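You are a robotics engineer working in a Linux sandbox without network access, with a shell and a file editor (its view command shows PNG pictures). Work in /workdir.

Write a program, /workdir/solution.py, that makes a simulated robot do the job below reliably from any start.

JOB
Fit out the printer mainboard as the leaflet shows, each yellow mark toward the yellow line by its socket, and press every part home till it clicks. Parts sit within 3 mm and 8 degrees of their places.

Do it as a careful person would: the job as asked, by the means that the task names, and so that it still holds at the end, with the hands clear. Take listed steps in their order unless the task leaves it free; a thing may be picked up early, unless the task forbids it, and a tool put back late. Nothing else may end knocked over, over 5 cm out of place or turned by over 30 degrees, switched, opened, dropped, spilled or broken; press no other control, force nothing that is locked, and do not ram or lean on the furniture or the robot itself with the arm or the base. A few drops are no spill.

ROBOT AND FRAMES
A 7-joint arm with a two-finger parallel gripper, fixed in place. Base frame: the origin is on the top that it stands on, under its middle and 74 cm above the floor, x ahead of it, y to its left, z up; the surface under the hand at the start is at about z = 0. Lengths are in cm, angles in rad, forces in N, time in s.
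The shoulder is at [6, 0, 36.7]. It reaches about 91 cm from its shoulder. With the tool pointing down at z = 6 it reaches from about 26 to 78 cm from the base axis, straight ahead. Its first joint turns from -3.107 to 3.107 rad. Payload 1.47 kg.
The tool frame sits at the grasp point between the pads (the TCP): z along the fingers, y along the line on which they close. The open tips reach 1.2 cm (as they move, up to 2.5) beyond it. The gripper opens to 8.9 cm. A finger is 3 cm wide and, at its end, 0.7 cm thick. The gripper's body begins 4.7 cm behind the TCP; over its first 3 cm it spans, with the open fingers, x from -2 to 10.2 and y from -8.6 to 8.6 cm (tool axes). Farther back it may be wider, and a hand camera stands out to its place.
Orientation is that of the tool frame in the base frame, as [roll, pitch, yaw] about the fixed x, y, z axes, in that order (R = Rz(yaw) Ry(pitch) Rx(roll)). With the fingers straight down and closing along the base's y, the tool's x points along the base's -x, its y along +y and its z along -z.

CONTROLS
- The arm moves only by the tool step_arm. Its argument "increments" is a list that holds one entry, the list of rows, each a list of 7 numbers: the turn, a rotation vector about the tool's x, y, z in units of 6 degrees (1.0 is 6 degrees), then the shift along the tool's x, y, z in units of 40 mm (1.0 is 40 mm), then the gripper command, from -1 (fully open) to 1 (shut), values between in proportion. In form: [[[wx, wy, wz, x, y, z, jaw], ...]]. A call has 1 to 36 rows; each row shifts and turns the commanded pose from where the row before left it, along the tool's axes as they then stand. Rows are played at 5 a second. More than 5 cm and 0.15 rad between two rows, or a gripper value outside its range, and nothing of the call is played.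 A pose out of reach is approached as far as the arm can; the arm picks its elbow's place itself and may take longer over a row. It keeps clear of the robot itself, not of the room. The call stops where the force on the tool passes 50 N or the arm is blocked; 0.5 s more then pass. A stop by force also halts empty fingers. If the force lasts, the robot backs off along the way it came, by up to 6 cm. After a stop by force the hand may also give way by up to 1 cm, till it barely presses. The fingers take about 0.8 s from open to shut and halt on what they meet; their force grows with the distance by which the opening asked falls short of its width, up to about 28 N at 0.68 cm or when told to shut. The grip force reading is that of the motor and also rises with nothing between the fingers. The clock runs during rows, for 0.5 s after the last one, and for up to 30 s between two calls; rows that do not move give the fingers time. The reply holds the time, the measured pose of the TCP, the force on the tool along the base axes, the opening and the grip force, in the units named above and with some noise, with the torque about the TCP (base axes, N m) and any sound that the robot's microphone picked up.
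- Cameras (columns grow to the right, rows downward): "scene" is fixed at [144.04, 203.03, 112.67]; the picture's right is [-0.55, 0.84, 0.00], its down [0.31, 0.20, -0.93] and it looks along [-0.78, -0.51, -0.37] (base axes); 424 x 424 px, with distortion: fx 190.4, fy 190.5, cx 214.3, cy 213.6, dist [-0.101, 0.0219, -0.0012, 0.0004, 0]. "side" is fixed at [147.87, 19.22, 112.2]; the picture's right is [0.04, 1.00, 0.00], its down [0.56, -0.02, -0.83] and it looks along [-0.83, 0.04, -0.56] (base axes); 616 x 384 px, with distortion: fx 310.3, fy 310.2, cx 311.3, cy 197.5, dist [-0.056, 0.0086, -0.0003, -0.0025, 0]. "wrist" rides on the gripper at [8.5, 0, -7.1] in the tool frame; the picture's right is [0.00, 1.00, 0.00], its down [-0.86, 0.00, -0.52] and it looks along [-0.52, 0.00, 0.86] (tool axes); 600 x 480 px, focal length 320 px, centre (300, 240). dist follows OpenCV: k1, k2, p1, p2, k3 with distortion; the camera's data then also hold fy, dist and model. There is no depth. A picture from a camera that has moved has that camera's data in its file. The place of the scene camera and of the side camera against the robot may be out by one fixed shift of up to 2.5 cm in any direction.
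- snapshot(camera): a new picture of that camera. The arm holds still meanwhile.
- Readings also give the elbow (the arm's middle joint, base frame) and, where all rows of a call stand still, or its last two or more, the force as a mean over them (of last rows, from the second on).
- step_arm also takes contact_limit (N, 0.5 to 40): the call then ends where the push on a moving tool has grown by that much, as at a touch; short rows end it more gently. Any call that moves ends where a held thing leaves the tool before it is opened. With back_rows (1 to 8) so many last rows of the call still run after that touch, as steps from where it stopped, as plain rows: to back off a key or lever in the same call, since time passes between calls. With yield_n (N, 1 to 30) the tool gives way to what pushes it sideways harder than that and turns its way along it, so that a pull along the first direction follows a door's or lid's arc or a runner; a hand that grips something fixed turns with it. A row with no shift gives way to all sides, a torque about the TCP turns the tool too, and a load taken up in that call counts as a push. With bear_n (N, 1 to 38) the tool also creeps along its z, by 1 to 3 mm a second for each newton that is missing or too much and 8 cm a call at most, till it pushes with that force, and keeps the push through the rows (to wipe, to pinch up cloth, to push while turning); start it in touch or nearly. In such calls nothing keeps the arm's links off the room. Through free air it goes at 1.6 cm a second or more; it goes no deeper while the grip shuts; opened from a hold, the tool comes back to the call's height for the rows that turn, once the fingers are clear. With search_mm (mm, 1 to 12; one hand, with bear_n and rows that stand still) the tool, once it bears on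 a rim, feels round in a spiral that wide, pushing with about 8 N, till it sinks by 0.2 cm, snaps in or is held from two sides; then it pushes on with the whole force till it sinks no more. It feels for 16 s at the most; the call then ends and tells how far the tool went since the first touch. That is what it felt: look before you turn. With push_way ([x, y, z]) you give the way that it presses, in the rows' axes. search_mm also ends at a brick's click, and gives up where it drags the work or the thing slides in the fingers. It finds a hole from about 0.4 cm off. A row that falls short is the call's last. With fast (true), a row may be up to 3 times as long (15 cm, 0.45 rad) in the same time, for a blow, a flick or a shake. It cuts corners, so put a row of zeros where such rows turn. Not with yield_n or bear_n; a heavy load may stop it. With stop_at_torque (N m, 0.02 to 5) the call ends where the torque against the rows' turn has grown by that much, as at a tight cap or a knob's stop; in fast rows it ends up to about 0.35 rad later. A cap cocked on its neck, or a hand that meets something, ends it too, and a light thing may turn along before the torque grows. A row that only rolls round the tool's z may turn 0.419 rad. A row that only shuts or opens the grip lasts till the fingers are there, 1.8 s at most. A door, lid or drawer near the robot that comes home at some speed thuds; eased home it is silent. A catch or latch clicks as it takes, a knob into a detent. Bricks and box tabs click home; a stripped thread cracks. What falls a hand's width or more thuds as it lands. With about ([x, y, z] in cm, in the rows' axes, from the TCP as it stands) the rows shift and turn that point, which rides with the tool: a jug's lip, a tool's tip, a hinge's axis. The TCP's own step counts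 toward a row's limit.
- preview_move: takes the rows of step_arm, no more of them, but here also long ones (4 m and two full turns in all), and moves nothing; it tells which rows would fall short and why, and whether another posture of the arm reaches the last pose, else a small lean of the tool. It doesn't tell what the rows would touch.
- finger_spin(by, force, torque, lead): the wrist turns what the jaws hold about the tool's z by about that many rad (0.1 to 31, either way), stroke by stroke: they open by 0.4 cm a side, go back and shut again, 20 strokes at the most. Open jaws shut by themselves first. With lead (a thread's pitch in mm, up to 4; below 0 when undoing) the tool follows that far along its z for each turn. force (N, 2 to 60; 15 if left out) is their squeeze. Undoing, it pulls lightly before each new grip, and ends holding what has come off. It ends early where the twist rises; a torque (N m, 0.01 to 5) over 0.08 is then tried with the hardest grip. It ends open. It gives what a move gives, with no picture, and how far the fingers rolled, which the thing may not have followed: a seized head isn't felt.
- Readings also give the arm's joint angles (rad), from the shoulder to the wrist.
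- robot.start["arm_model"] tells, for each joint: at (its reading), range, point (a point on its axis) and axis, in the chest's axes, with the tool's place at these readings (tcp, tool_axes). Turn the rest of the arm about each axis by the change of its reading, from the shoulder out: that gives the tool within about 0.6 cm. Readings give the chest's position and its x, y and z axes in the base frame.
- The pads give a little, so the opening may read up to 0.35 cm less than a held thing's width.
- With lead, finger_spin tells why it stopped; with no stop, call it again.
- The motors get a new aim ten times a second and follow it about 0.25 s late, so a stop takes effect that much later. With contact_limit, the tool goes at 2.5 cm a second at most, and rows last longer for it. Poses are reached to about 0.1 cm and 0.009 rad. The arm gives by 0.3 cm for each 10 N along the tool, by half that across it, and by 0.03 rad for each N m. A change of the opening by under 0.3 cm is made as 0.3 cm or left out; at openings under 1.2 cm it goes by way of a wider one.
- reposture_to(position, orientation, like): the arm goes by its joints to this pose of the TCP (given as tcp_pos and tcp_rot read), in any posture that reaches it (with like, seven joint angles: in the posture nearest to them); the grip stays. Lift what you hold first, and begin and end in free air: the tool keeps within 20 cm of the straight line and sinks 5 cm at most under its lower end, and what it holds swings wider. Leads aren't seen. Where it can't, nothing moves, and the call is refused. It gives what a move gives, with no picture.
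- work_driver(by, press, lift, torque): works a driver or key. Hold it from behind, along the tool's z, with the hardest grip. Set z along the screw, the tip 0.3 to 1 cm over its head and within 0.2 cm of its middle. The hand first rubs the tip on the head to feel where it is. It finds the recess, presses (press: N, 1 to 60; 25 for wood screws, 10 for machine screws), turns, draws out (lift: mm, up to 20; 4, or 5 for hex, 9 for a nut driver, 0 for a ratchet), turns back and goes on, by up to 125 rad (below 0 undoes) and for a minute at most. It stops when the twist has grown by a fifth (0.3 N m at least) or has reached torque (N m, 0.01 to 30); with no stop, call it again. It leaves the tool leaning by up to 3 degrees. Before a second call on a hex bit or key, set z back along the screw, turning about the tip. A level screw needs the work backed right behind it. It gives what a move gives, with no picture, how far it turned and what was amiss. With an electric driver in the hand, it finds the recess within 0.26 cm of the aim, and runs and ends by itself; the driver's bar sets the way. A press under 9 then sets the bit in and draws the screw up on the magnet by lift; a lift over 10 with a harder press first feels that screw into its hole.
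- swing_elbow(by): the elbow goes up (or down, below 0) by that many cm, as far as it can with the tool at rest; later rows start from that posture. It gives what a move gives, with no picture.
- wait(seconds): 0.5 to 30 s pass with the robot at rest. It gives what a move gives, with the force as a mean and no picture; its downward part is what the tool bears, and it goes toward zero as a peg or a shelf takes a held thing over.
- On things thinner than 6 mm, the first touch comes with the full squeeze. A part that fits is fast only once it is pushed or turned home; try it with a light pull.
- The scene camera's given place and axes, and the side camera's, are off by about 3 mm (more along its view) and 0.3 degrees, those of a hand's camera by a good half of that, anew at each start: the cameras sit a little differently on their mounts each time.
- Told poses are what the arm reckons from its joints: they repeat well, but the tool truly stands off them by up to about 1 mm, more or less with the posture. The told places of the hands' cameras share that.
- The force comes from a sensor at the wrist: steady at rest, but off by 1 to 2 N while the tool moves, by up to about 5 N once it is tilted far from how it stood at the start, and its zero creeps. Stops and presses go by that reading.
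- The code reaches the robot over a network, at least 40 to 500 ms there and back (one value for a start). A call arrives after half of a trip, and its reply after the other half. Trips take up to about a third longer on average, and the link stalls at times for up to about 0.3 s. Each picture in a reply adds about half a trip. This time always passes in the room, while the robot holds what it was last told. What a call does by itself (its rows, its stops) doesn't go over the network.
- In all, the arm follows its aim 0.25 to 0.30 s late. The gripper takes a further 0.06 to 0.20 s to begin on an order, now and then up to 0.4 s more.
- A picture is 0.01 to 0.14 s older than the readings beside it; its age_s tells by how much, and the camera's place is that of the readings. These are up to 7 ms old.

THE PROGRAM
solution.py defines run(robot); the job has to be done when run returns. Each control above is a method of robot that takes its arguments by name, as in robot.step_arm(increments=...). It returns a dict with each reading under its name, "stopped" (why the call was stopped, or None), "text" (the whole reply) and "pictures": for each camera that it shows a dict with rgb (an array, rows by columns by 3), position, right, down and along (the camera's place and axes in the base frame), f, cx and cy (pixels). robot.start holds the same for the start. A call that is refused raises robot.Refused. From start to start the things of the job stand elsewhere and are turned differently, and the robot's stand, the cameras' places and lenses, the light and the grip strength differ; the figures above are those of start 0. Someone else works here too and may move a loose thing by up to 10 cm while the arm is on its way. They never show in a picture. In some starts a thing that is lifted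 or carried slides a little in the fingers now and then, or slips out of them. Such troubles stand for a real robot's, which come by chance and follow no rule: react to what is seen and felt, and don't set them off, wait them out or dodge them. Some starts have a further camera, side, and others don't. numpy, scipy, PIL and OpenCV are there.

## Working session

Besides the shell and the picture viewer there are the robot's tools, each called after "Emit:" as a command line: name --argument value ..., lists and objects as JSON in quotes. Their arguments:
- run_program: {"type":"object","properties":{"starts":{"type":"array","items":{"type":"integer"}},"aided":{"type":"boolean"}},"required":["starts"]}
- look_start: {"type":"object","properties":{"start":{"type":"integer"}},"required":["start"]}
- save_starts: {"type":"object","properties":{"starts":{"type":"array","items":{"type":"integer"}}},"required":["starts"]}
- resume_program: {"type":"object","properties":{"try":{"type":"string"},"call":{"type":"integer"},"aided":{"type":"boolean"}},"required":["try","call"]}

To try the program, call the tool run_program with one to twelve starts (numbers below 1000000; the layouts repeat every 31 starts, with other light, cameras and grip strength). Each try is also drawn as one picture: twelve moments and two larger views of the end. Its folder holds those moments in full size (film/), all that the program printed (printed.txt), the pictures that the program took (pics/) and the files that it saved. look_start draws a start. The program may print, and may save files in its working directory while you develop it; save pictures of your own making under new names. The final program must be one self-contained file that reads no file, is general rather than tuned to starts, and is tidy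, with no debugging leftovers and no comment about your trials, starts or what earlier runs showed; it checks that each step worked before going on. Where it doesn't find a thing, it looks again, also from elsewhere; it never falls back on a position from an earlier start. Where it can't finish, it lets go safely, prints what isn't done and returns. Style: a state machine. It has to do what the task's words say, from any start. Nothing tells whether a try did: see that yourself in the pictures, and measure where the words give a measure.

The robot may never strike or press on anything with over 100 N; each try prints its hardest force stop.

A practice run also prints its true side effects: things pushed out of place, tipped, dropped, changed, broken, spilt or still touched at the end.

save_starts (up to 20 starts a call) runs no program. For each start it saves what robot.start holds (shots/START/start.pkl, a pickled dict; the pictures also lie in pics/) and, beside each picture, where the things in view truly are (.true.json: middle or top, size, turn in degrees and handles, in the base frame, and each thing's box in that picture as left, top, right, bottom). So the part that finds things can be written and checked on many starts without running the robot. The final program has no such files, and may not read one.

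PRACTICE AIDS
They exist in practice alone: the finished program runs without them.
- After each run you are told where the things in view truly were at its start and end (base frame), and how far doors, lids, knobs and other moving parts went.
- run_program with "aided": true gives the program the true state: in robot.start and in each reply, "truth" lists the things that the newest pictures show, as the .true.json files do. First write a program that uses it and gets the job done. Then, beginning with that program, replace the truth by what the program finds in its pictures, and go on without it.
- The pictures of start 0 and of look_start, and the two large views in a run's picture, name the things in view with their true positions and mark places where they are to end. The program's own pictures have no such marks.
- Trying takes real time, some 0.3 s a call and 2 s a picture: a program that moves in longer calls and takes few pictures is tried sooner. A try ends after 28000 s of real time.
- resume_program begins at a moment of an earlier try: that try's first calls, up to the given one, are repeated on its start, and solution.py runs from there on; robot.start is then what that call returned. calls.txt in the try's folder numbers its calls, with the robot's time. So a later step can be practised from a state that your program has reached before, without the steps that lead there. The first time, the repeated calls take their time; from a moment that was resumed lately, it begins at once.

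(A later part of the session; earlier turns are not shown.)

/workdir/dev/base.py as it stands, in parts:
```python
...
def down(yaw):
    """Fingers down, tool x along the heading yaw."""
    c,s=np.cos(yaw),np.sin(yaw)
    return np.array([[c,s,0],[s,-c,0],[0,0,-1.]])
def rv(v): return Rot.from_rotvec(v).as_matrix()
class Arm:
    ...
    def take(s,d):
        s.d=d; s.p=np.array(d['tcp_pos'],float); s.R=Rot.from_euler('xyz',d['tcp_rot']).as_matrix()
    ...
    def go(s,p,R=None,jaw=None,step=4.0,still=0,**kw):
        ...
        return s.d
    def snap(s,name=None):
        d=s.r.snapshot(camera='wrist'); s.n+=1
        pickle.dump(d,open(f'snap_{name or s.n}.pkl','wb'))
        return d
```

```bash
cd /workdir; head -c 6000 runs/004_start0/printed.txt; cat runs/004_start0/calls.txt | head; ls runs/004_start0 runs/004_start0/*/; python3 - <<'E'
s=open('dev/base.py').read()
s=s.replace("    def snap(s","""    def fly(s,p,yaw,jaw=None):
        p=np.array(p,float)
        if jaw is not None: s.jaw=jaw
        az=lambda q: np.arctan2(q[1],q[0]-6)
        wrap=lambda a:(a+np.pi)%(2*np.pi)-np.pi
        y0=np.arctan2(s.R[1,0],s.R[0,0])
        j0=s.d['joint angles'][6]
        y0=az(s.p)-j0+wrap(y0-(az(s.p)-j0))
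        y1=az(p)-wrap(az(p)-yaw)
        n=int(np.ceil(abs(y1-y0)/2.5)) or 1
        p0=s.p.copy()
        for i in range(1,n+1):
            s.go(p0+(p-p0)*i/n,down(y0+(y1-y0)*i/n))
    def snap(s""")
open('dev/base.py','w').write(s)
E
cat dev/base.py > solution.py; cat >> solution.py <<'E'
def run(robot):
    a=Arm(robot)
    R=down(np.pi/2)
    a.fly([46,-24,30],np.pi/2); print(a.d['text'])
    a.go([46,-24,30],R)
    d=a.snap()
    Rt=rv([-np.radians(40),0,0])@R
    a.go([42,-30,32],Rt); a.snap()
    for x in (30,42,54):
        a.go([x,-43,27],Rt); a.snap()
    for x in (54,42,30):
        a.go([x,-36,16],Rt); a.snap()
    a.go([46,-26,20],R)
    for x in (22,30,41,51,62,70):
        a.go([x,-30,9],R); a.snap()
    a.go([46,-24,20],R)
E
```

```text
[{'name': 'stepper driver', 'centre': [30.0, -32.5, 2.9], 'size': [1.5, 2.0, 2.2], 'yaw': -180.0, 'tilt': 0, 'foot_top_z': [1.8, 4.0]}, {'name': 'stepper driver', 'centre': [24.2, -32.5, 2.9], 'size': [1.5, 2.0, 2.2], 'yaw': -180.0, 'tilt': 0, 'foot_top_z': [1.8, 4.0]}, {'name': 'stepper driver', 'centre': [18.4, -32.5, 2.9], 'size': [1.5, 2.0, 2.2], 'yaw': -90.0, 'tilt': 0, 'foot_top_z': [1.8, 4.0]}, {'name': 'stepper driver', 'centre': [24.2, -25.5, 2.9], 'size': [1.5, 2.0, 2.2], 'yaw': 90.0, 'tilt': 0, 'foot_top_z': [1.8, 4.0]}, {'name': 'stepper driver', 'centre': [18.4, -25.5, 2.9], 'size': [1.5, 2.0, 2.2], 'yaw': -180.0, 'tilt': 0, 'foot_top_z': [1.8, 4.0]}, {'name': 'plug-in relay', 'centre': [67.8, -32.5, 3.0], 'size': [1.6, 1.9, 2.1], 'yaw': -180.0, 'tilt': 0, 'foot_top_z': [1.9, 4.0]}, {'name': 'red fuse', 'centre': [67.8, -18.5, 2.8], 'size': [0.6, 1.9, 1.9], 'yaw': -180.0, 'tilt': 0, 'foot_top_z': [1.9, 3.8]}, {'name': 'blue fuse', 'centre': [67.8, -25.5, 2.8], 'size': [0.6, 1.9, 1.9], 'yaw': -90.0, 'tilt': 0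, 'foot_top_z': [1.9, 3.8]}, {'name': 'purple processor module', 'centre': [62.0, -29.4, 2.7], 'size': [4.7, 1.8, 1.8], 'yaw': -90.0, 'tilt': 0, 'foot_top_z': [1.8, 3.6]}, {'name': 'teal radio module', 'centre': [30.0, -25.5, 2.6], 'size': [2.8, 1.6, 1.6], 'yaw': -180.0, 'tilt': 0, 'foot_top_z': [1.8, 3.4]}, {'name': 'green terminal plug', 'centre': [73.6, -32.5, 3.0], 'size': [1.2, 1.5, 2.2], 'yaw': -180.0, 'tilt': 0, 'foot_top_z': [1.9, 4.1]}, {'name': 'green terminal plug', 'centre': [73.6, -25.5, 3.0], 'size': [1.2, 1.5, 2.2], 'yaw': -90.0, 'tilt': 0, 'foot_top_z': [1.9, 4.1]}, {'name': 'green terminal plug', 'centre': [73.6, -18.4, 3.0], 'size': [1.2, 1.5, 2.2], 'yaw': -180.0, 'tilt': 0, 'foot_top_z': [1.9, 4.1]}, {'name': 'screen module', 'centre': [27.0, -18.5, 2.6], 'size': [5.4, 3.0, 1.6], 'yaw': -180.0, 'tilt': 0, 'foot_top_z': [1.8, 3.4]}, {'name': 'menu wheel', 'centre': [22.1, -9.9, 0.8], 'size': [1.8, 1.8, 1.5], 'yaw': 53.0, 'tilt': 0, 'foot_top_z': [0.0, 1.5]}, {'name': 'printer mainboard', 'centre': [46.0, -24.0, 2.8], 'size': [22.0, 14.0, 2.8], 'yaw': -180.0, 'tilt': 0, 'foot_top_z': [1.4, 4.2]}]
['Refused', 'start']
go [ 46. -24.  30.] err [-1.69 -0.36 -0.23] [ 0.001  0.002 -0.162] F [0.1, -0.1, 0.0] open 8.88 0.0 t 3.7 None []
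clock: 3.7
tcp_pos: [44.31, -24.36, 29.77]
tcp_rot: [-3.141, -0.002, 1.733]
contact_force: [0.1, -0.1, 0.0]
moment: [0.01, 0.01, 0.0]
opening: 8.88
grip_force: 0.0
joint angles: [-2.621, -1.719, 1.005, 2.018, 1.456, 2.145, 3.06]
elbow: [33.72, 10.8, 35.2]
out of reach, approached as far as the arm can: row 11 (row 11: joint 7 at its end (1 is at the shoulder); short by 0.3 cm and 0.035 rad)
joints allow a turn about the tool's z of: [0.0, -6.283]
chest position: [-0.01, 0.02, 36.7]
chest axes: [[1.0, 0.0, 0.0], [0.0, 1.0, 0.0], [0.0, 0.0, 1.0]]
dict_keys(['stopped', 'text', 'clock', 'tcp_pos', 'tcp_rot', 'contact_force', 'moment', 'opening', 'grip_force', 'joint angles', 'elbow', 'out of reach, approached as far as the arm can', "joints allow a turn about the tool's z of", 'chest position', 'chest axes', 'truth', 'pictures'])
go [ 46. -24.  30.] err [-1.6  -0.32 -0.36] [ 0.001  0.003 -0.153] F [-0.1, -0.2, 0.2] open 8.88 0.1 t 5.3 None []
taken dict_keys(['stopped', 'text', 'taken', 'truth', 'pictures'])
go [ 46. -30.  32.] err [-1.61  5.71 -2.43] [-0.049  0.694 -0.158] F [0.0, -0.1, 0.1] open 8.88 0.1 t 6.5 None []
go [ 34. -42.  30.] err [-0.03  0.03  0.  ] [-0.002  0.003  0.001] F [-0.4, -0.3, 0.1] open 8.88 0.0 t 8.4 None []
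go [ 46. -42.  30.] err [-8.71 -0.05 -0.06] [-0.002  0.     0.003] F [-0.5, 0.1, 0.3] open 8.88 0.0 t 9.5 None []
go [ 58. -42.  30.] err [-20.6   -0.09   0.05] [-0.002 -0.002  0.003] F [0.0, 0.0, -0.1] open 8.88 0.0 t 10.4 None []
go [ 58. -35.  19.] err [-20.59  -7.08  10.94] [-0.002 -0.002  0.004] F [-0.1, -0.2, -0.1] open 8.88 0.0 t 11.3 None []
go [ 46. -35.  19.] err [-8.45 -6.95 10.74] [-0.009 -0.002 -0.003] F [-0.3, 0.0, 0.3] open 8.88 0.0 t 12.3 None []
go [ 34. -35.  19.] err [ 3.11 -5.67  8.88] [-0.005  0.002 -0.016] F [0.0, 0.3, 0.0] open 8.88 0.0 t 13.2 None []
go [ 46. -26.  20.] err [ -8.6  -14.37   7.65] [-0.002 -0.686 -0.017] F [-0.1, -0.5, 0.1] open 8.88 0.0 t 14.1 None []
go [ 22. -31.   9.] err [-0.02  0.02 -0.02] [-0.002  0.002 -0.001] F [-0.4, 0.0, -0.4] open 8.88 0.0 t 16.1 None []
go [ 30. -31.   9.] err [0.   0.   0.02] [ 0.002 -0.    -0.   ] F [-0.4, -0.4, -0.2] open 8.88 0.0 t 17.4 None []
go [ 41. -31.   9.] err [-2.77  0.01  0.02] [ 0.002 -0.    -0.   ] F [-0.1, -0.1, -0.1] open 8.88 0.0 t 18.8 None []
go [ 51. -31.   9.] err [-11.78   0.04   0.1 ] [-0.011 -0.002 -0.025] F [-0.4, -0.3, 0.0] open 8.88 0.0 t 19.7 None []
go [ 62. -31.   9.] err [-22.31   0.04   0.16] [-0.014  0.002 -0.033] F [-0.2, -0.1, 0.2] open 8.88 0.1 t 20.7 None []
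go [ 70. -31.   9.] err [-30.24   0.1    0.17] [-0.012  0.    -0.033] F [-0.3, -0.1, -0.3] open 8.88 0.0 t 21.6 None []
go [ 46. -24.  20.] err [-5.91 -6.4  -9.91] [-0.021  0.002 -0.043] F [0.0, -0.1, -0.1] open 8.88 0.0 t 22.5 None []
1 3.7 s step_arm
2 5.3 s step_arm
3 5.6 s snapshot
4 6.5 s step_arm
5 6.6 s snapshot
6 8.4 s step_arm
7 8.5 s snapshot
8 9.5 s step_arm
9 9.6 s snapshot
10 10.4 s step_arm
runs/004_start0:
calls.txt
film
film.png
pics
printed.txt
snap_1.pkl
snap_10.pkl
snap_11.pkl
snap_12.pkl
snap_13.pkl
snap_14.pkl
snap_2.pkl
snap_3.pkl
snap_4.pkl
snap_5.pkl
snap_6.pkl
snap_7.pkl
snap_8.pkl
snap_9.pkl
solution.py

runs/004_start0/film/:
00_0s.png
01_0s.png
02_5s.png
03_5s.png
04_10s.png
05_10s.png
06_16s.png
07_16s.png
08_22s.png
09_22s.png
10_23s.png
11_23s.png

runs/004_start0/pics/:
000_scene.json
000_scene.png
000_side.json
000_side.png
000_wrist.json
000_wrist.png
004_wrist.json
004_wrist.png
006_wrist.json
006_wrist.png
008_wrist.json
008_wrist.png
010_wrist.json
010_wrist.png
013_wrist.json
013_wrist.png
015_wrist.json
015_wrist.png
017_wrist.json
017_wrist.png
019_wrist.json
019_wrist.png
023_wrist.json
023_wrist.png
025_wrist.json
025_wrist.png
027_wrist.json
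027_wrist.png
029_wrist.json
029_wrist.png
031_wrist.json
031_wrist.png
034_wrist.json
034_wrist.png
```

Emit:
run_program --starts '[0]' --aided true

```text
start 0: the program ran to its end; ended at 36 s after 32 calls; force stops 0; side effects: none; picture: runs/005_start0/film.png
truly, at the start (base frame, cm): stepper driver middle [30.0, -32.5, 2.9], turned -180.0 degrees; stepper driver middle [24.2, -32.5, 2.9], turned -180.0 degrees; stepper driver middle [18.4, -32.5, 2.9], turned -90.0 degrees; stepper driver middle [24.2, -25.5, 2.9], turned 90.0 degrees; stepper driver middle [18.4, -25.5, 2.9], turned -180.0 degrees; plug-in relay middle [67.8, -32.5, 3.0], turned -180.0 degrees; red fuse middle [67.8, -18.5, 2.8], turned -180.0 degrees; blue fuse middle [67.8, -25.5, 2.8], turned -90.0 degrees; purple processor module middle [62.0, -29.4, 2.7], turned -90.0 degrees; teal radio module middle [30.0, -25.5, 2.6], turned -180.0 degrees; green terminal plug middle [73.6, -32.5, 3.0], turned -180.0 degrees; green terminal plug middle [73.6, -25.5, 3.0], turned -90.0 degrees; green terminal plug middle [73.6, -18.4, 3.0], turned -180.0 degrees; screen module middle [27.0, -18.5, 2.6], turned -180.0 degrees; menu wheel middle [22.1, -9.9, 0.8], turned 53.0 degrees; printer mainboard middle [46.0, -24.0, 2.8], turned -180.0 degrees
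truly, at the end (base frame, cm): stepper driver middle [30.0, -32.5, 2.9], turned -180.0 degrees; stepper driver middle [24.2, -32.5, 2.9], turned -180.0 degrees; stepper driver middle [18.4, -32.5, 2.9], turned -90.0 degrees; stepper driver middle [24.2, -25.5, 2.9], turned 90.0 degrees; plug-in relay middle [67.8, -32.5, 3.0], turned -180.0 degrees; blue fuse middle [67.8, -25.5, 2.8], turned -90.0 degrees; purple processor module middle [62.0, -29.4, 2.7], turned -90.0 degrees; teal radio module middle [30.0, -25.5, 2.6], turned -180.0 degrees; green terminal plug middle [73.6, -32.5, 3.0], turned -180.0 degrees; green terminal plug middle [73.6, -18.4, 3.0], turned -180.0 degrees; screen module middle [27.0, -18.5, 2.6], turned -180.0 degrees; printer mainboard middle [46.0, -24.0, 2.8], turned -180.0 degrees; mainboard kit board middle [46.0, -25.5, 1.3], turned -180.0 degrees; mainboard leaflet middle [42.1, -49.8, 13.3], turned 177.0 degrees; gift tray middle [46.0, -23.0, -17.5], turned -180.0 degrees
truly, parts that move: brown mailer front wall turns from 90 (shut) to 0 (open) degrees: 0 at the start, 0 to 0 on the way, 0 at the end
go [ 38.09 -25.96  28.74] err [ 0.01  0.   -0.08] [-0.004  0.    -0.001] F [0.1, 0.2, 0.2] open 8.88 0.0 t 4.0 None []
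go [ 46. -24.  30.] err [-0.02  0.02  0.04] [ 0.001 -0.002  0.002] F [0.0, -0.1, 0.1] open 8.88 0.1 t 8.0 None []
clock: 8.0
tcp_pos: [45.98, -23.98, 30.04]
tcp_rot: [-3.141, 0.002, 1.569]
contact_force: [0.0, -0.1, 0.1]
moment: [0.02, 0.0, 0.0]
opening: 8.88
grip_force: 0.1
joint angles: [-0.466, 0.016, -0.075, 2.101, 0.0, 1.023, -2.11]
elbow: [10.9, -2.9, 65.89]
joints allow a turn about the tool's z of: [5.061, -0.873]
chest position: [-0.01, 0.02, 36.7]
chest axes: [[1.0, 0.0, 0.0], [0.0, 1.0, 0.0], [0.0, 0.0, 1.0]]
go [ 46. -24.  30.] err [ 0.01 -0.09  0.05] [-0.006  0.001  0.001] F [0.0, 0.0, 0.0] open 8.88 0.1 t 8.9 None []
go [ 42. -30.  32.] err [-0.03  0.04 -0.06] [ 0.002  0.003 -0.004] F [-0.2, 0.1, -0.1] open 8.88 0.0 t 10.7 None []
go [ 30. -43.  27.] err [0.13 0.01 0.07] [ 0.003 -0.002 -0.003] F [-0.2, -0.1, -0.2] open 8.88 0.1 t 13.2 None []
go [ 42. -43.  27.] err [-0.05 -0.07  0.  ] [-0.004  0.005  0.003] F [0.0, -0.2, 0.0] open 8.88 0.1 t 15.3 None []
go [ 54. -43.  27.] err [0.04 0.06 0.  ] [ 0.001  0.002 -0.001] F [-0.3, -0.1, 0.1] open 8.88 0.0 t 16.8 None []
go [ 54. -36.  16.] err [-0.04 -0.12 -0.05] [-0.002 -0.002 -0.   ] F [0.1, 0.0, 0.1] open 8.88 0.0 t 18.4 None []
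go [ 42. -36.  16.] err [-0.06  0.15  0.05] [-0.004 -0.003 -0.001] F [-0.3, 0.0, -0.4] open 8.88 0.0 t 19.7 None []
go [ 30. -36.  16.] err [ 0.07 -0.02  0.02] [ 0.001 -0.004  0.002] F [-0.2, -0.2, -0.2] open 8.88 0.1 t 21.9 None []
go [ 46. -26.  20.] err [ 0.11  0.02 -0.03] [ 0.006  0.004 -0.   ] F [0.0, -0.1, -0.3] open 8.88 0.0 t 23.9 None []
go [ 22. -30.   9.] err [-0.08  0.06 -0.09] [-0.002  0.002  0.007] F [0.0, -0.3, -0.2] open 8.88 0.0 t 26.1 None []
go [ 30. -30.   9.] err [-0.03 -0.11  0.05] [-0.002  0.002 -0.   ] F [0.0, 0.2, 0.0] open 8.88 0.2 t 28.2 None []
go [ 41. -30.   9.] err [0.11 0.11 0.03] [-0.002 -0.002 -0.002] F [0.1, -0.4, 0.4] open 8.88 0.2 t 29.5 None []
go [ 51. -30.   9.] err [-0.03  0.01 -0.02] [ 0.001 -0.004 -0.002] F [-0.1, -0.4, -0.2] open 8.88 0.1 t 30.8 None []
go [ 62. -30.   9.] err [-0.03 -0.01 -0.01] [ 0.002 -0.003 -0.003] F [0.3, -0.4, -0.1] open 8.88 0.0 t 32.2 None []
go [ 70. -30.   9.] err [0.02 0.02 0.04] [-0.002  0.005  0.006] F [-0.2, -0.3, -0.1] open 8.88 0.0 t 33.5 None []
go [ 46. -24.  20.] err [-0.05 -0.04  0.01] [-0.004  0.002 -0.001] F [-0.1, -0.2, -0.1] open 8.88 0.0 t 35.6 None []
```

```bash
cd /workdir; cat > dev/mont.py <<'E'
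import sys,pickle,cv2,numpy as np
# mont.py out cols scale rot files...
out,cols,sc,rot=sys.argv[1],int(sys.argv[2]),float(sys.argv[3]),int(sys.argv[4])
ims=[]
for f in sys.argv[5:]:
    im=pickle.load(open(f,'rb'))['pictures']['wrist']['rgb'][:,:,::-1] if f.endswith('pkl') else cv2.imread(f)
    im=np.ascontiguousarray(np.rot90(im,rot))
    im=cv2.resize(im,None,fx=sc,fy=sc,interpolation=cv2.INTER_CUBIC if sc>1 else cv2.INTER_AREA)
    cv2.putText(im,f.split('/')[-1],(5,15),0,0.5,(255,0,255),1)
    ims.append(im)
while len(ims)%cols: ims.append(ims[0]*0)
cv2.imwrite(out,np.vstack([np.hstack(ims[i:i+cols]) for i in range(0,len(ims),cols)]))
E
r=runs/005_start0; python3 dev/mont.py /tmp/m.png 3 1.1 2 $r/snap_{5,4,3,6,7,8}.pkl;  python3 dev/mont.py /tmp/m1.png 3 1.1 2 $r/snap_{14,13,12,11,10,9}.pkl; python3 dev/mont.py /tmp/m2.png 1 2 2 $r/snap_2.pkl
```

```text
(no output)
```

View /tmp/m.png

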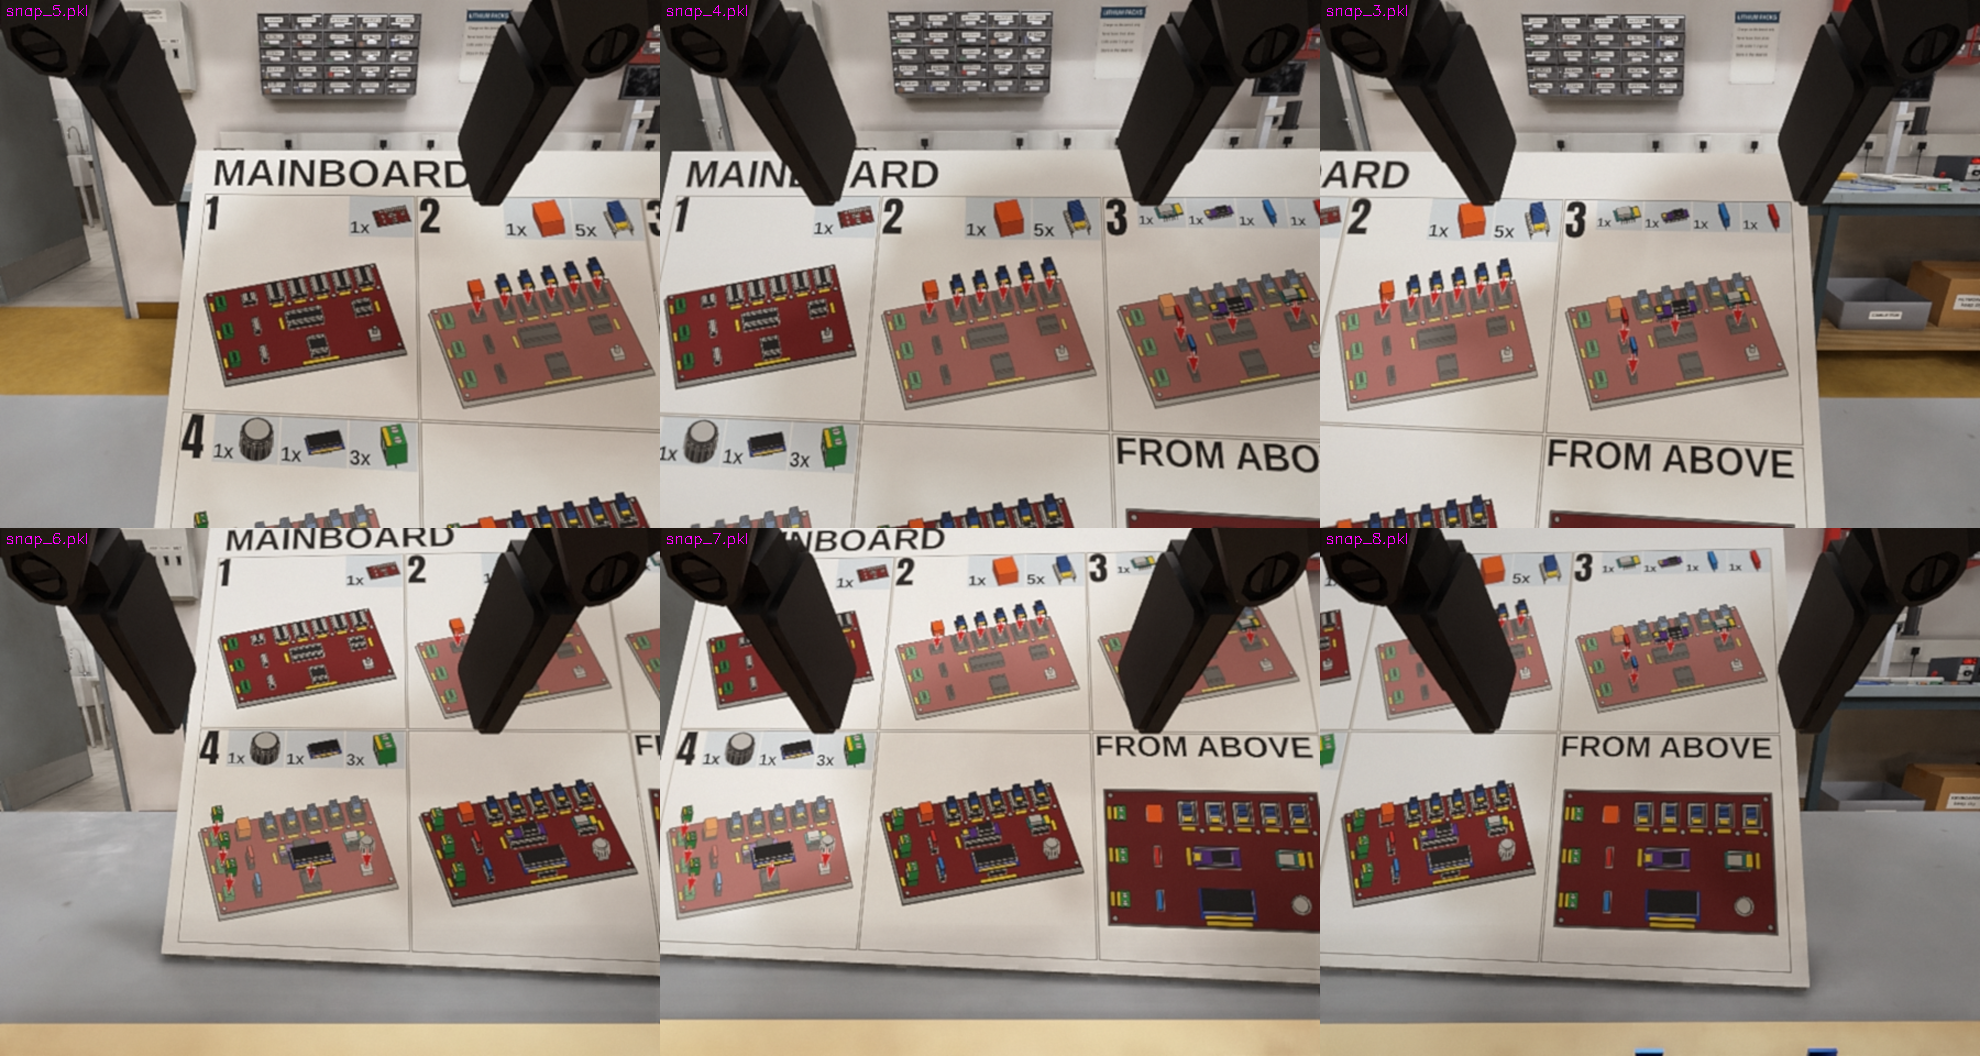

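View /tmp/m1.png

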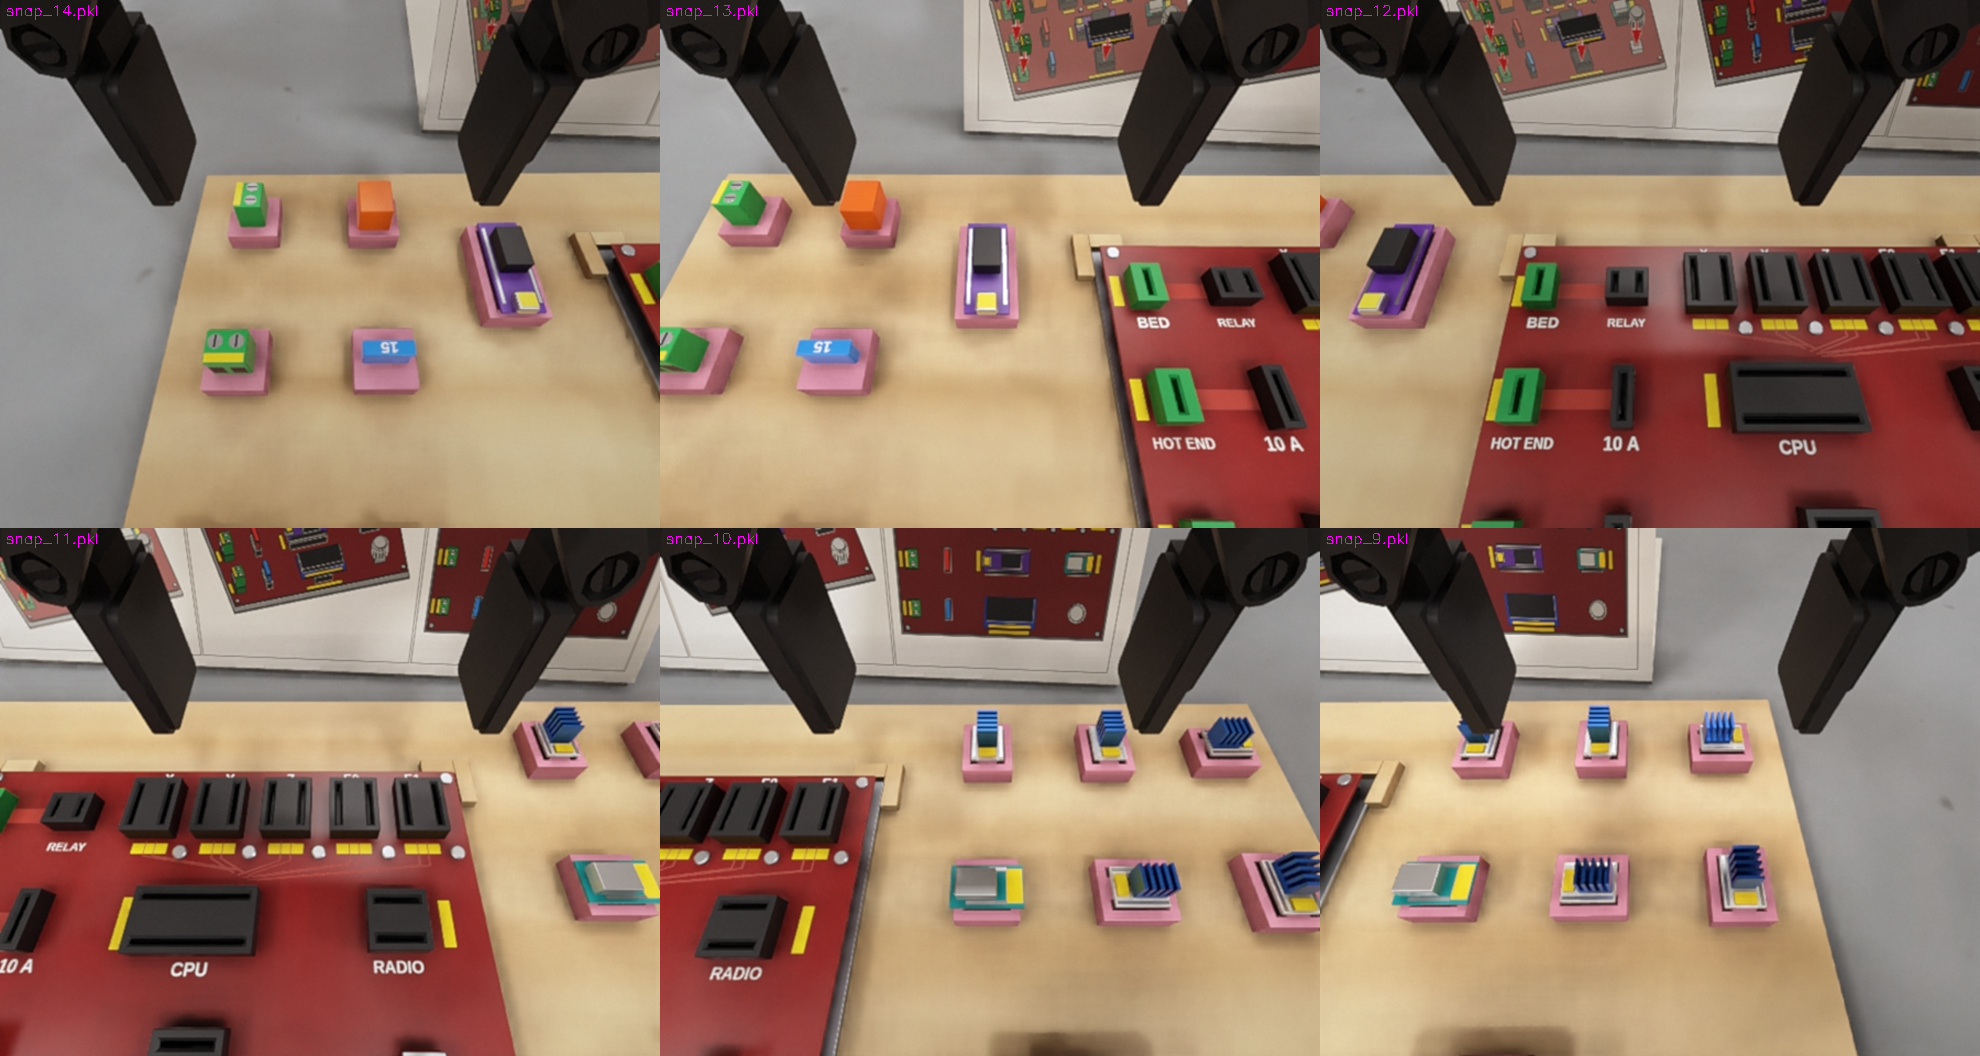

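View /tmp/m2.png

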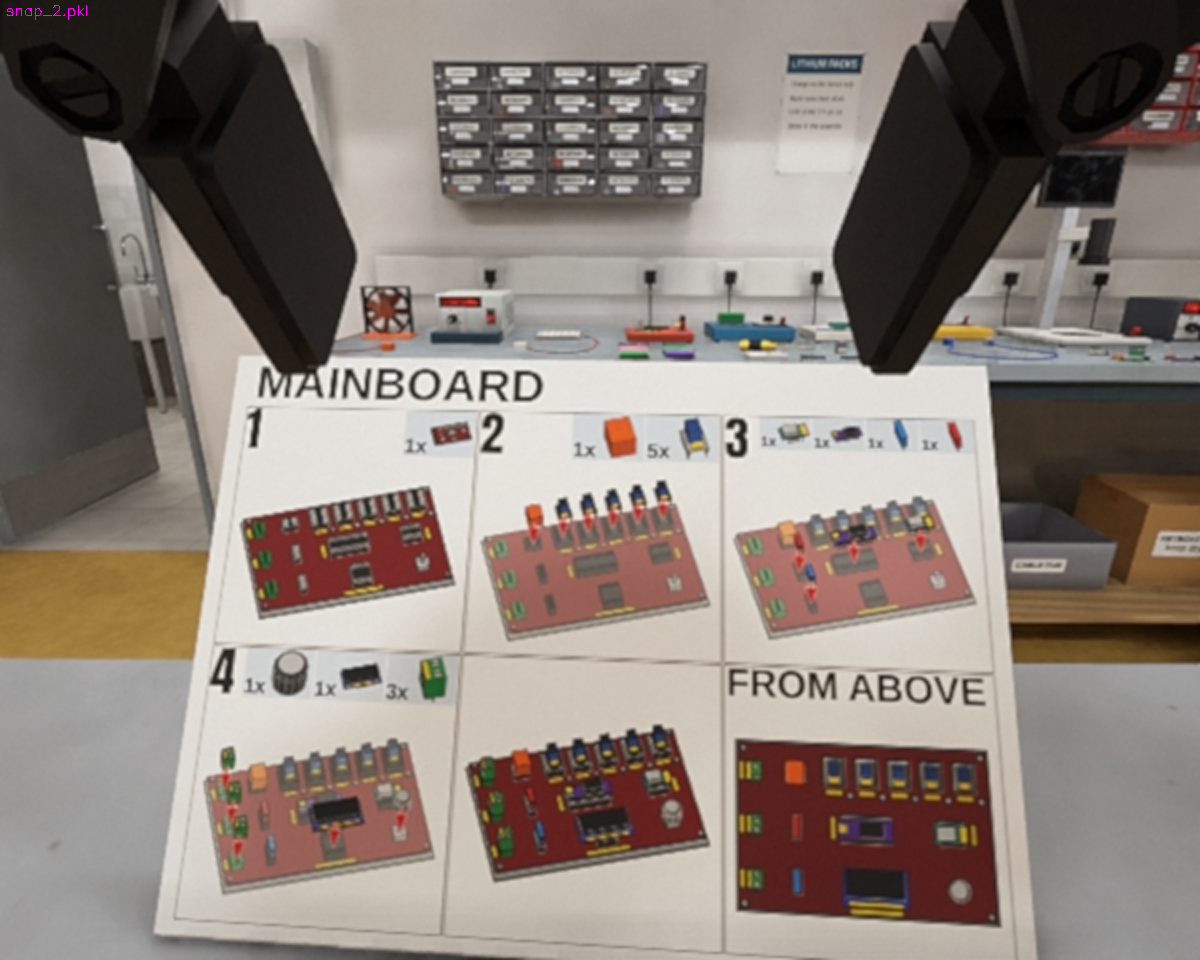

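```bash
cd /workdir; python3 - <<'E'
s=open('dev/base.py').read()
s=s.replace("pickle.dump(d,open","d['state']={k:v for k,v in s.d.items() if k!='pictures'}; pickle.dump(d,open")
open('dev/base.py','w').write(s)
E
cat dev/base.py > solution.py; cat >> solution.py <<'E'
def run(robot):
    a=Arm(robot)
    def B(x,y,z): return np.array([46-x,-24-y,z])
    def raw(rows,tag,**kw):
        p=a.p.copy(); R=a.R.copy()
        a.take(robot.step_arm(increments=[rows],**kw))
        print(tag,'d',(R.T@(a.p-p)).round(2),Rot.from_matrix(R.T@a.R).as_rotvec().round(3),a.p,a.d['contact_force'],a.d['opening'],a.d['grip_force'],a.d['clock'],a.d['stopped'])
    for h in (0,-90,180,90):
        hh=np.radians(h); u=np.array([np.cos(hh),np.sin(hh)])
        pts=[(25,5),(17,5),(18,-5),(7,-3),(7,3),(0,3),(0,-3),(-7,-3),(-7,3),(-18,5),(-25,5),(-25,-4)]
        if h in(-90,90): pts=pts[::-1]
        if h==-90: pts.append((17.2,-11.8))
        for i,q in enumerate(pts):
            t=np.array(q)-u*3.5
            if i==0: a.fly(B(t[0],t[1]-5,18),hh+np.pi)
            p=B(t[0],t[1],8)
            j=(np.arctan2(p[1],p[0]-6)-hh)%(2*np.pi)-np.pi
            if abs(j)>2.8 or np.hypot(*p[:2])>77: continue
            a.fly(p,hh+np.pi); a.snap(f'{h%360}_{q[0]}_{q[1]}')
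        a.go(B(0,-5,18))
    a.fly(B(0,-15,6),np.pi/2)
    for k in range(3): raw([[0,0,0,0,0,0,-1]],'zero')
    for k in range(4): raw([[0,0,0,0.01,0,0,-1]],'x.04')
    for k in range(4): raw([[0,0,0,0,0.025,0,-1]],'y.1')
    for k in range(4): raw([[0,0,0,0,0,0.1*(-1)**k,-1]],'z.4')
    for k in range(4): raw([[0,0,0,0,0,-0.5*(-1)**k,-1]]+[[0,0,0,0,0,0,-1]]*2,'z2')
    for k in range(3): raw([[0,0,0.05,0,0,0,-1]],'r.005')
    for j in (-1,0,0.3,0.5,0.6,0.7,0.8,0.9,1):
        raw([[0,0,0,0,0,0,j]],f'jaw{j}'); a.snap(f'jaw{j}')
        if j in(-1,0.3,0.6,1):
            raw([[0,0,0,0,0,0.25,j]]*3,'pre')
            raw([[0,0,0,0,0,0.02,j]]*30,'touch',contact_limit=3)
            if j==1: print(a.d['text'])
            a.go(B(0,-15,6),jaw=j)
E
```

```text
(no output)
```

Emit:
run_program --starts '[7]' --aided true

```text
start 7: the program ran to its end; ended at 164 s after 155 calls; force stops 0; side effects: none; picture: runs/006_start7/film.png
truly, at the start (base frame, cm): stepper driver middle [30.0, -32.5, 2.9], turned -180.0 degrees; stepper driver middle [24.2, -32.5, 2.9], turned -180.0 degrees; stepper driver middle [24.2, -25.5, 2.9], turned 90.0 degrees; plug-in relay middle [67.8, -32.5, 3.0], turned -180.0 degrees; red fuse middle [67.8, -18.5, 2.8], turned -180.0 degrees; blue fuse middle [67.8, -25.5, 2.8], turned -90.0 degrees; purple processor module middle [62.0, -29.4, 2.7], turned -90.0 degrees; teal radio module middle [30.0, -25.5, 2.6], turned -180.0 degrees; green terminal plug middle [73.6, -32.5, 3.0], turned -180.0 degrees; green terminal plug middle [73.6, -25.5, 3.0], turned -90.0 degrees; green terminal plug middle [73.6, -18.4, 3.0], turned -180.0 degrees; screen module middle [27.0, -18.5, 2.6], turned -180.0 degrees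; menu wheel middle [28.8, -12.2, 0.8], turned 17.0 degrees; printer mainboard middle [46.0, -24.0, 2.8], turned -180.0 degrees; mainboard kit board middle [46.0, -25.5, 1.3], turned -180.0 degrees; mainboard leaflet middle [40.4, -50.1, 13.3], turned 179.0 degrees
truly, at the end (base frame, cm): stepper driver middle [30.0, -32.5, 2.9], turned -180.0 degrees; plug-in relay middle [67.8, -32.5, 3.0], turned -180.0 degrees; red fuse middle [67.8, -18.5, 2.8], turned -180.0 degrees; purple processor module middle [62.0, -29.4, 2.7], turned -90.0 degrees; teal radio module middle [30.0, -25.5, 2.6], turned -180.0 degrees; green terminal plug middle [73.6, -32.5, 3.0], turned -180.0 degrees; green terminal plug middle [73.6, -25.5, 3.0], turned -90.0 degrees; green terminal plug middle [73.6, -18.4, 3.0], turned -180.0 degrees; screen module middle [27.0, -18.5, 2.6], turned -180.0 degrees; menu wheel middle [28.8, -12.2, 0.8], turned 17.0 degrees; printer mainboard middle [46.0, -24.0, 2.8], turned -180.0 degrees; mainboard kit board middle [46.0, -25.5, 1.3], turned -180.0 degrees; gift tray middle [46.0, -23.0, -17.5], turned -180.0 degrees; mainboard leaflet middle [40.4, -50.1, 13.3], turned 179.0 degrees; protection board middle [57.5, -14.5, -32.3], turned -180.0 degrees
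truly, parts that move: brown mailer front wall turns from 90 (shut) to 0 (open) degrees: 0 at the start, 0 to 0 on the way, 0 at the end
 0.] [45.97 -9.02  5.99] [-0.2, 0.0, 0.1] 3.12 0.1 141.1 None
pre d [ 0.01 -0.    3.  ] [0. 0. 0.] [45.98 -9.01  2.99] [-0.1, 0.2, 0.1] 3.12 0.1 142.7 None
touch d [-0.02 -0.04  0.46] [0. 0. 0.] [45.94 -9.03  2.53] [0.0, 0.3, 0.1] 3.12 0.1 144.9 stopped in row 8: the force on the tool changed by as much as was asked; the commanded pose now lies on the row's line, as far along as the tool got
go [46. -9.  6.] err [ 0.01 -0.03  0.01] [0. 0. 0.] F [0.1, 0.1, 0.0] open 3.12 0.0 t 145.8 None []
jaw0.5 d [0.01 0.02 0.01] [0. 0. 0.] [46.03 -9.02  6.  ] [0.2, 0.3, 0.0] 2.24 0.1 147.0 None
jaw0.6 d [ 0.   -0.    0.01] [0. 0. 0.] [46.03 -9.02  5.99] [0.3, 0.2, -0.1] 1.72 0.0 148.2 None
pre d [ 0.1 -0.   3. ] [0. 0. 0.] [46.04 -8.92  2.99] [0.3, 0.4, 0.3] 1.72 0.0 149.6 None
touch d [-0.05  0.04  0.42] [0. 0. 0.] [46.08 -8.97  2.57] [0.2, -0.2, 0.5] 1.72 0.0 151.9 stopped in row 8: the force on the tool changed by as much as was asked; the commanded pose now lies on the row's line, as far along as the tool got
go [46. -9.  6.] err [-0.02  0.01 -0.01] [-0.002 -0.001 -0.   ] F [0.1, 0.0, 0.2] open 1.72 0.1 t 152.8 None []
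jaw0.7 d [0.02 0.01 0.  ] [0.002 0.001 0.   ] [45.99 -8.97  5.99] [0.1, 0.1, 0.2] 1.32 0.1 154.3 None
jaw0.8 d [-0.01  0.    0.  ] [0. 0. 0.] [45.99 -8.98  5.99] [-0.2, 0.3, 0.0] 0.84 0.0 155.6 None
jaw0.9 d [0. 0. 0.] [0. 0. 0.] [45.99 -8.98  5.99] [0.1, 0.2, 0.2] 0.35 0.0 157.1 None
jaw1 d [0. 0. 0.] [0. 0. 0.] [45.99 -8.98  5.99] [0.0, 0.1, 0.1] 0.0 22.8 158.7 None
pre d [-0.04 -0.06  3.05] [0. 0. 0.] [45.94 -9.02  2.94] [0.1, 0.4, 0.3] 0.0 22.9 160.2 None
touch d [0.01 0.02 0.46] [0. 0. 0.] [45.96 -9.01  2.48] [-0.1, 0.1, 0.4] 0.0 23.0 162.6 stopped in row 9: the force on the tool changed by as much as was asked; the commanded pose now lies on the row's line, as far along as the tool got
clock: 162.6
tcp_pos: [45.96, -9.01, 2.48]
tcp_rot: [3.138, 0.0, 1.555]
contact_force: [-0.1, 0.1, 0.4]
moment: [-0.02, -0.02, -0.01]
opening: 0.0
grip_force: 23.0
joint angles: [-1.178, 0.812, 0.815, 2.311, -1.26, 0.586, -0.901]
elbow: [18.6, -20.5, 54.29]
joints allow a turn about the tool's z of: [5.76, -2.094]
chest position: [0.0, 0.0, 36.71]
chest axes: [[1.0, 0.0, 0.0], [0.0, 1.0, 0.0], [0.0, 0.0, 1.0]]
stopped in row 9: the force on the tool changed by as much as was asked; the commanded pose now lies on the row's line, as far along as the tool got
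go [46. -9.  6.] err [0.03 0.   0.  ] [-0.002  0.    -0.   ] F [0.1, 0.5, 0.3] open 0.0 22.5 t 163.5 None []
```

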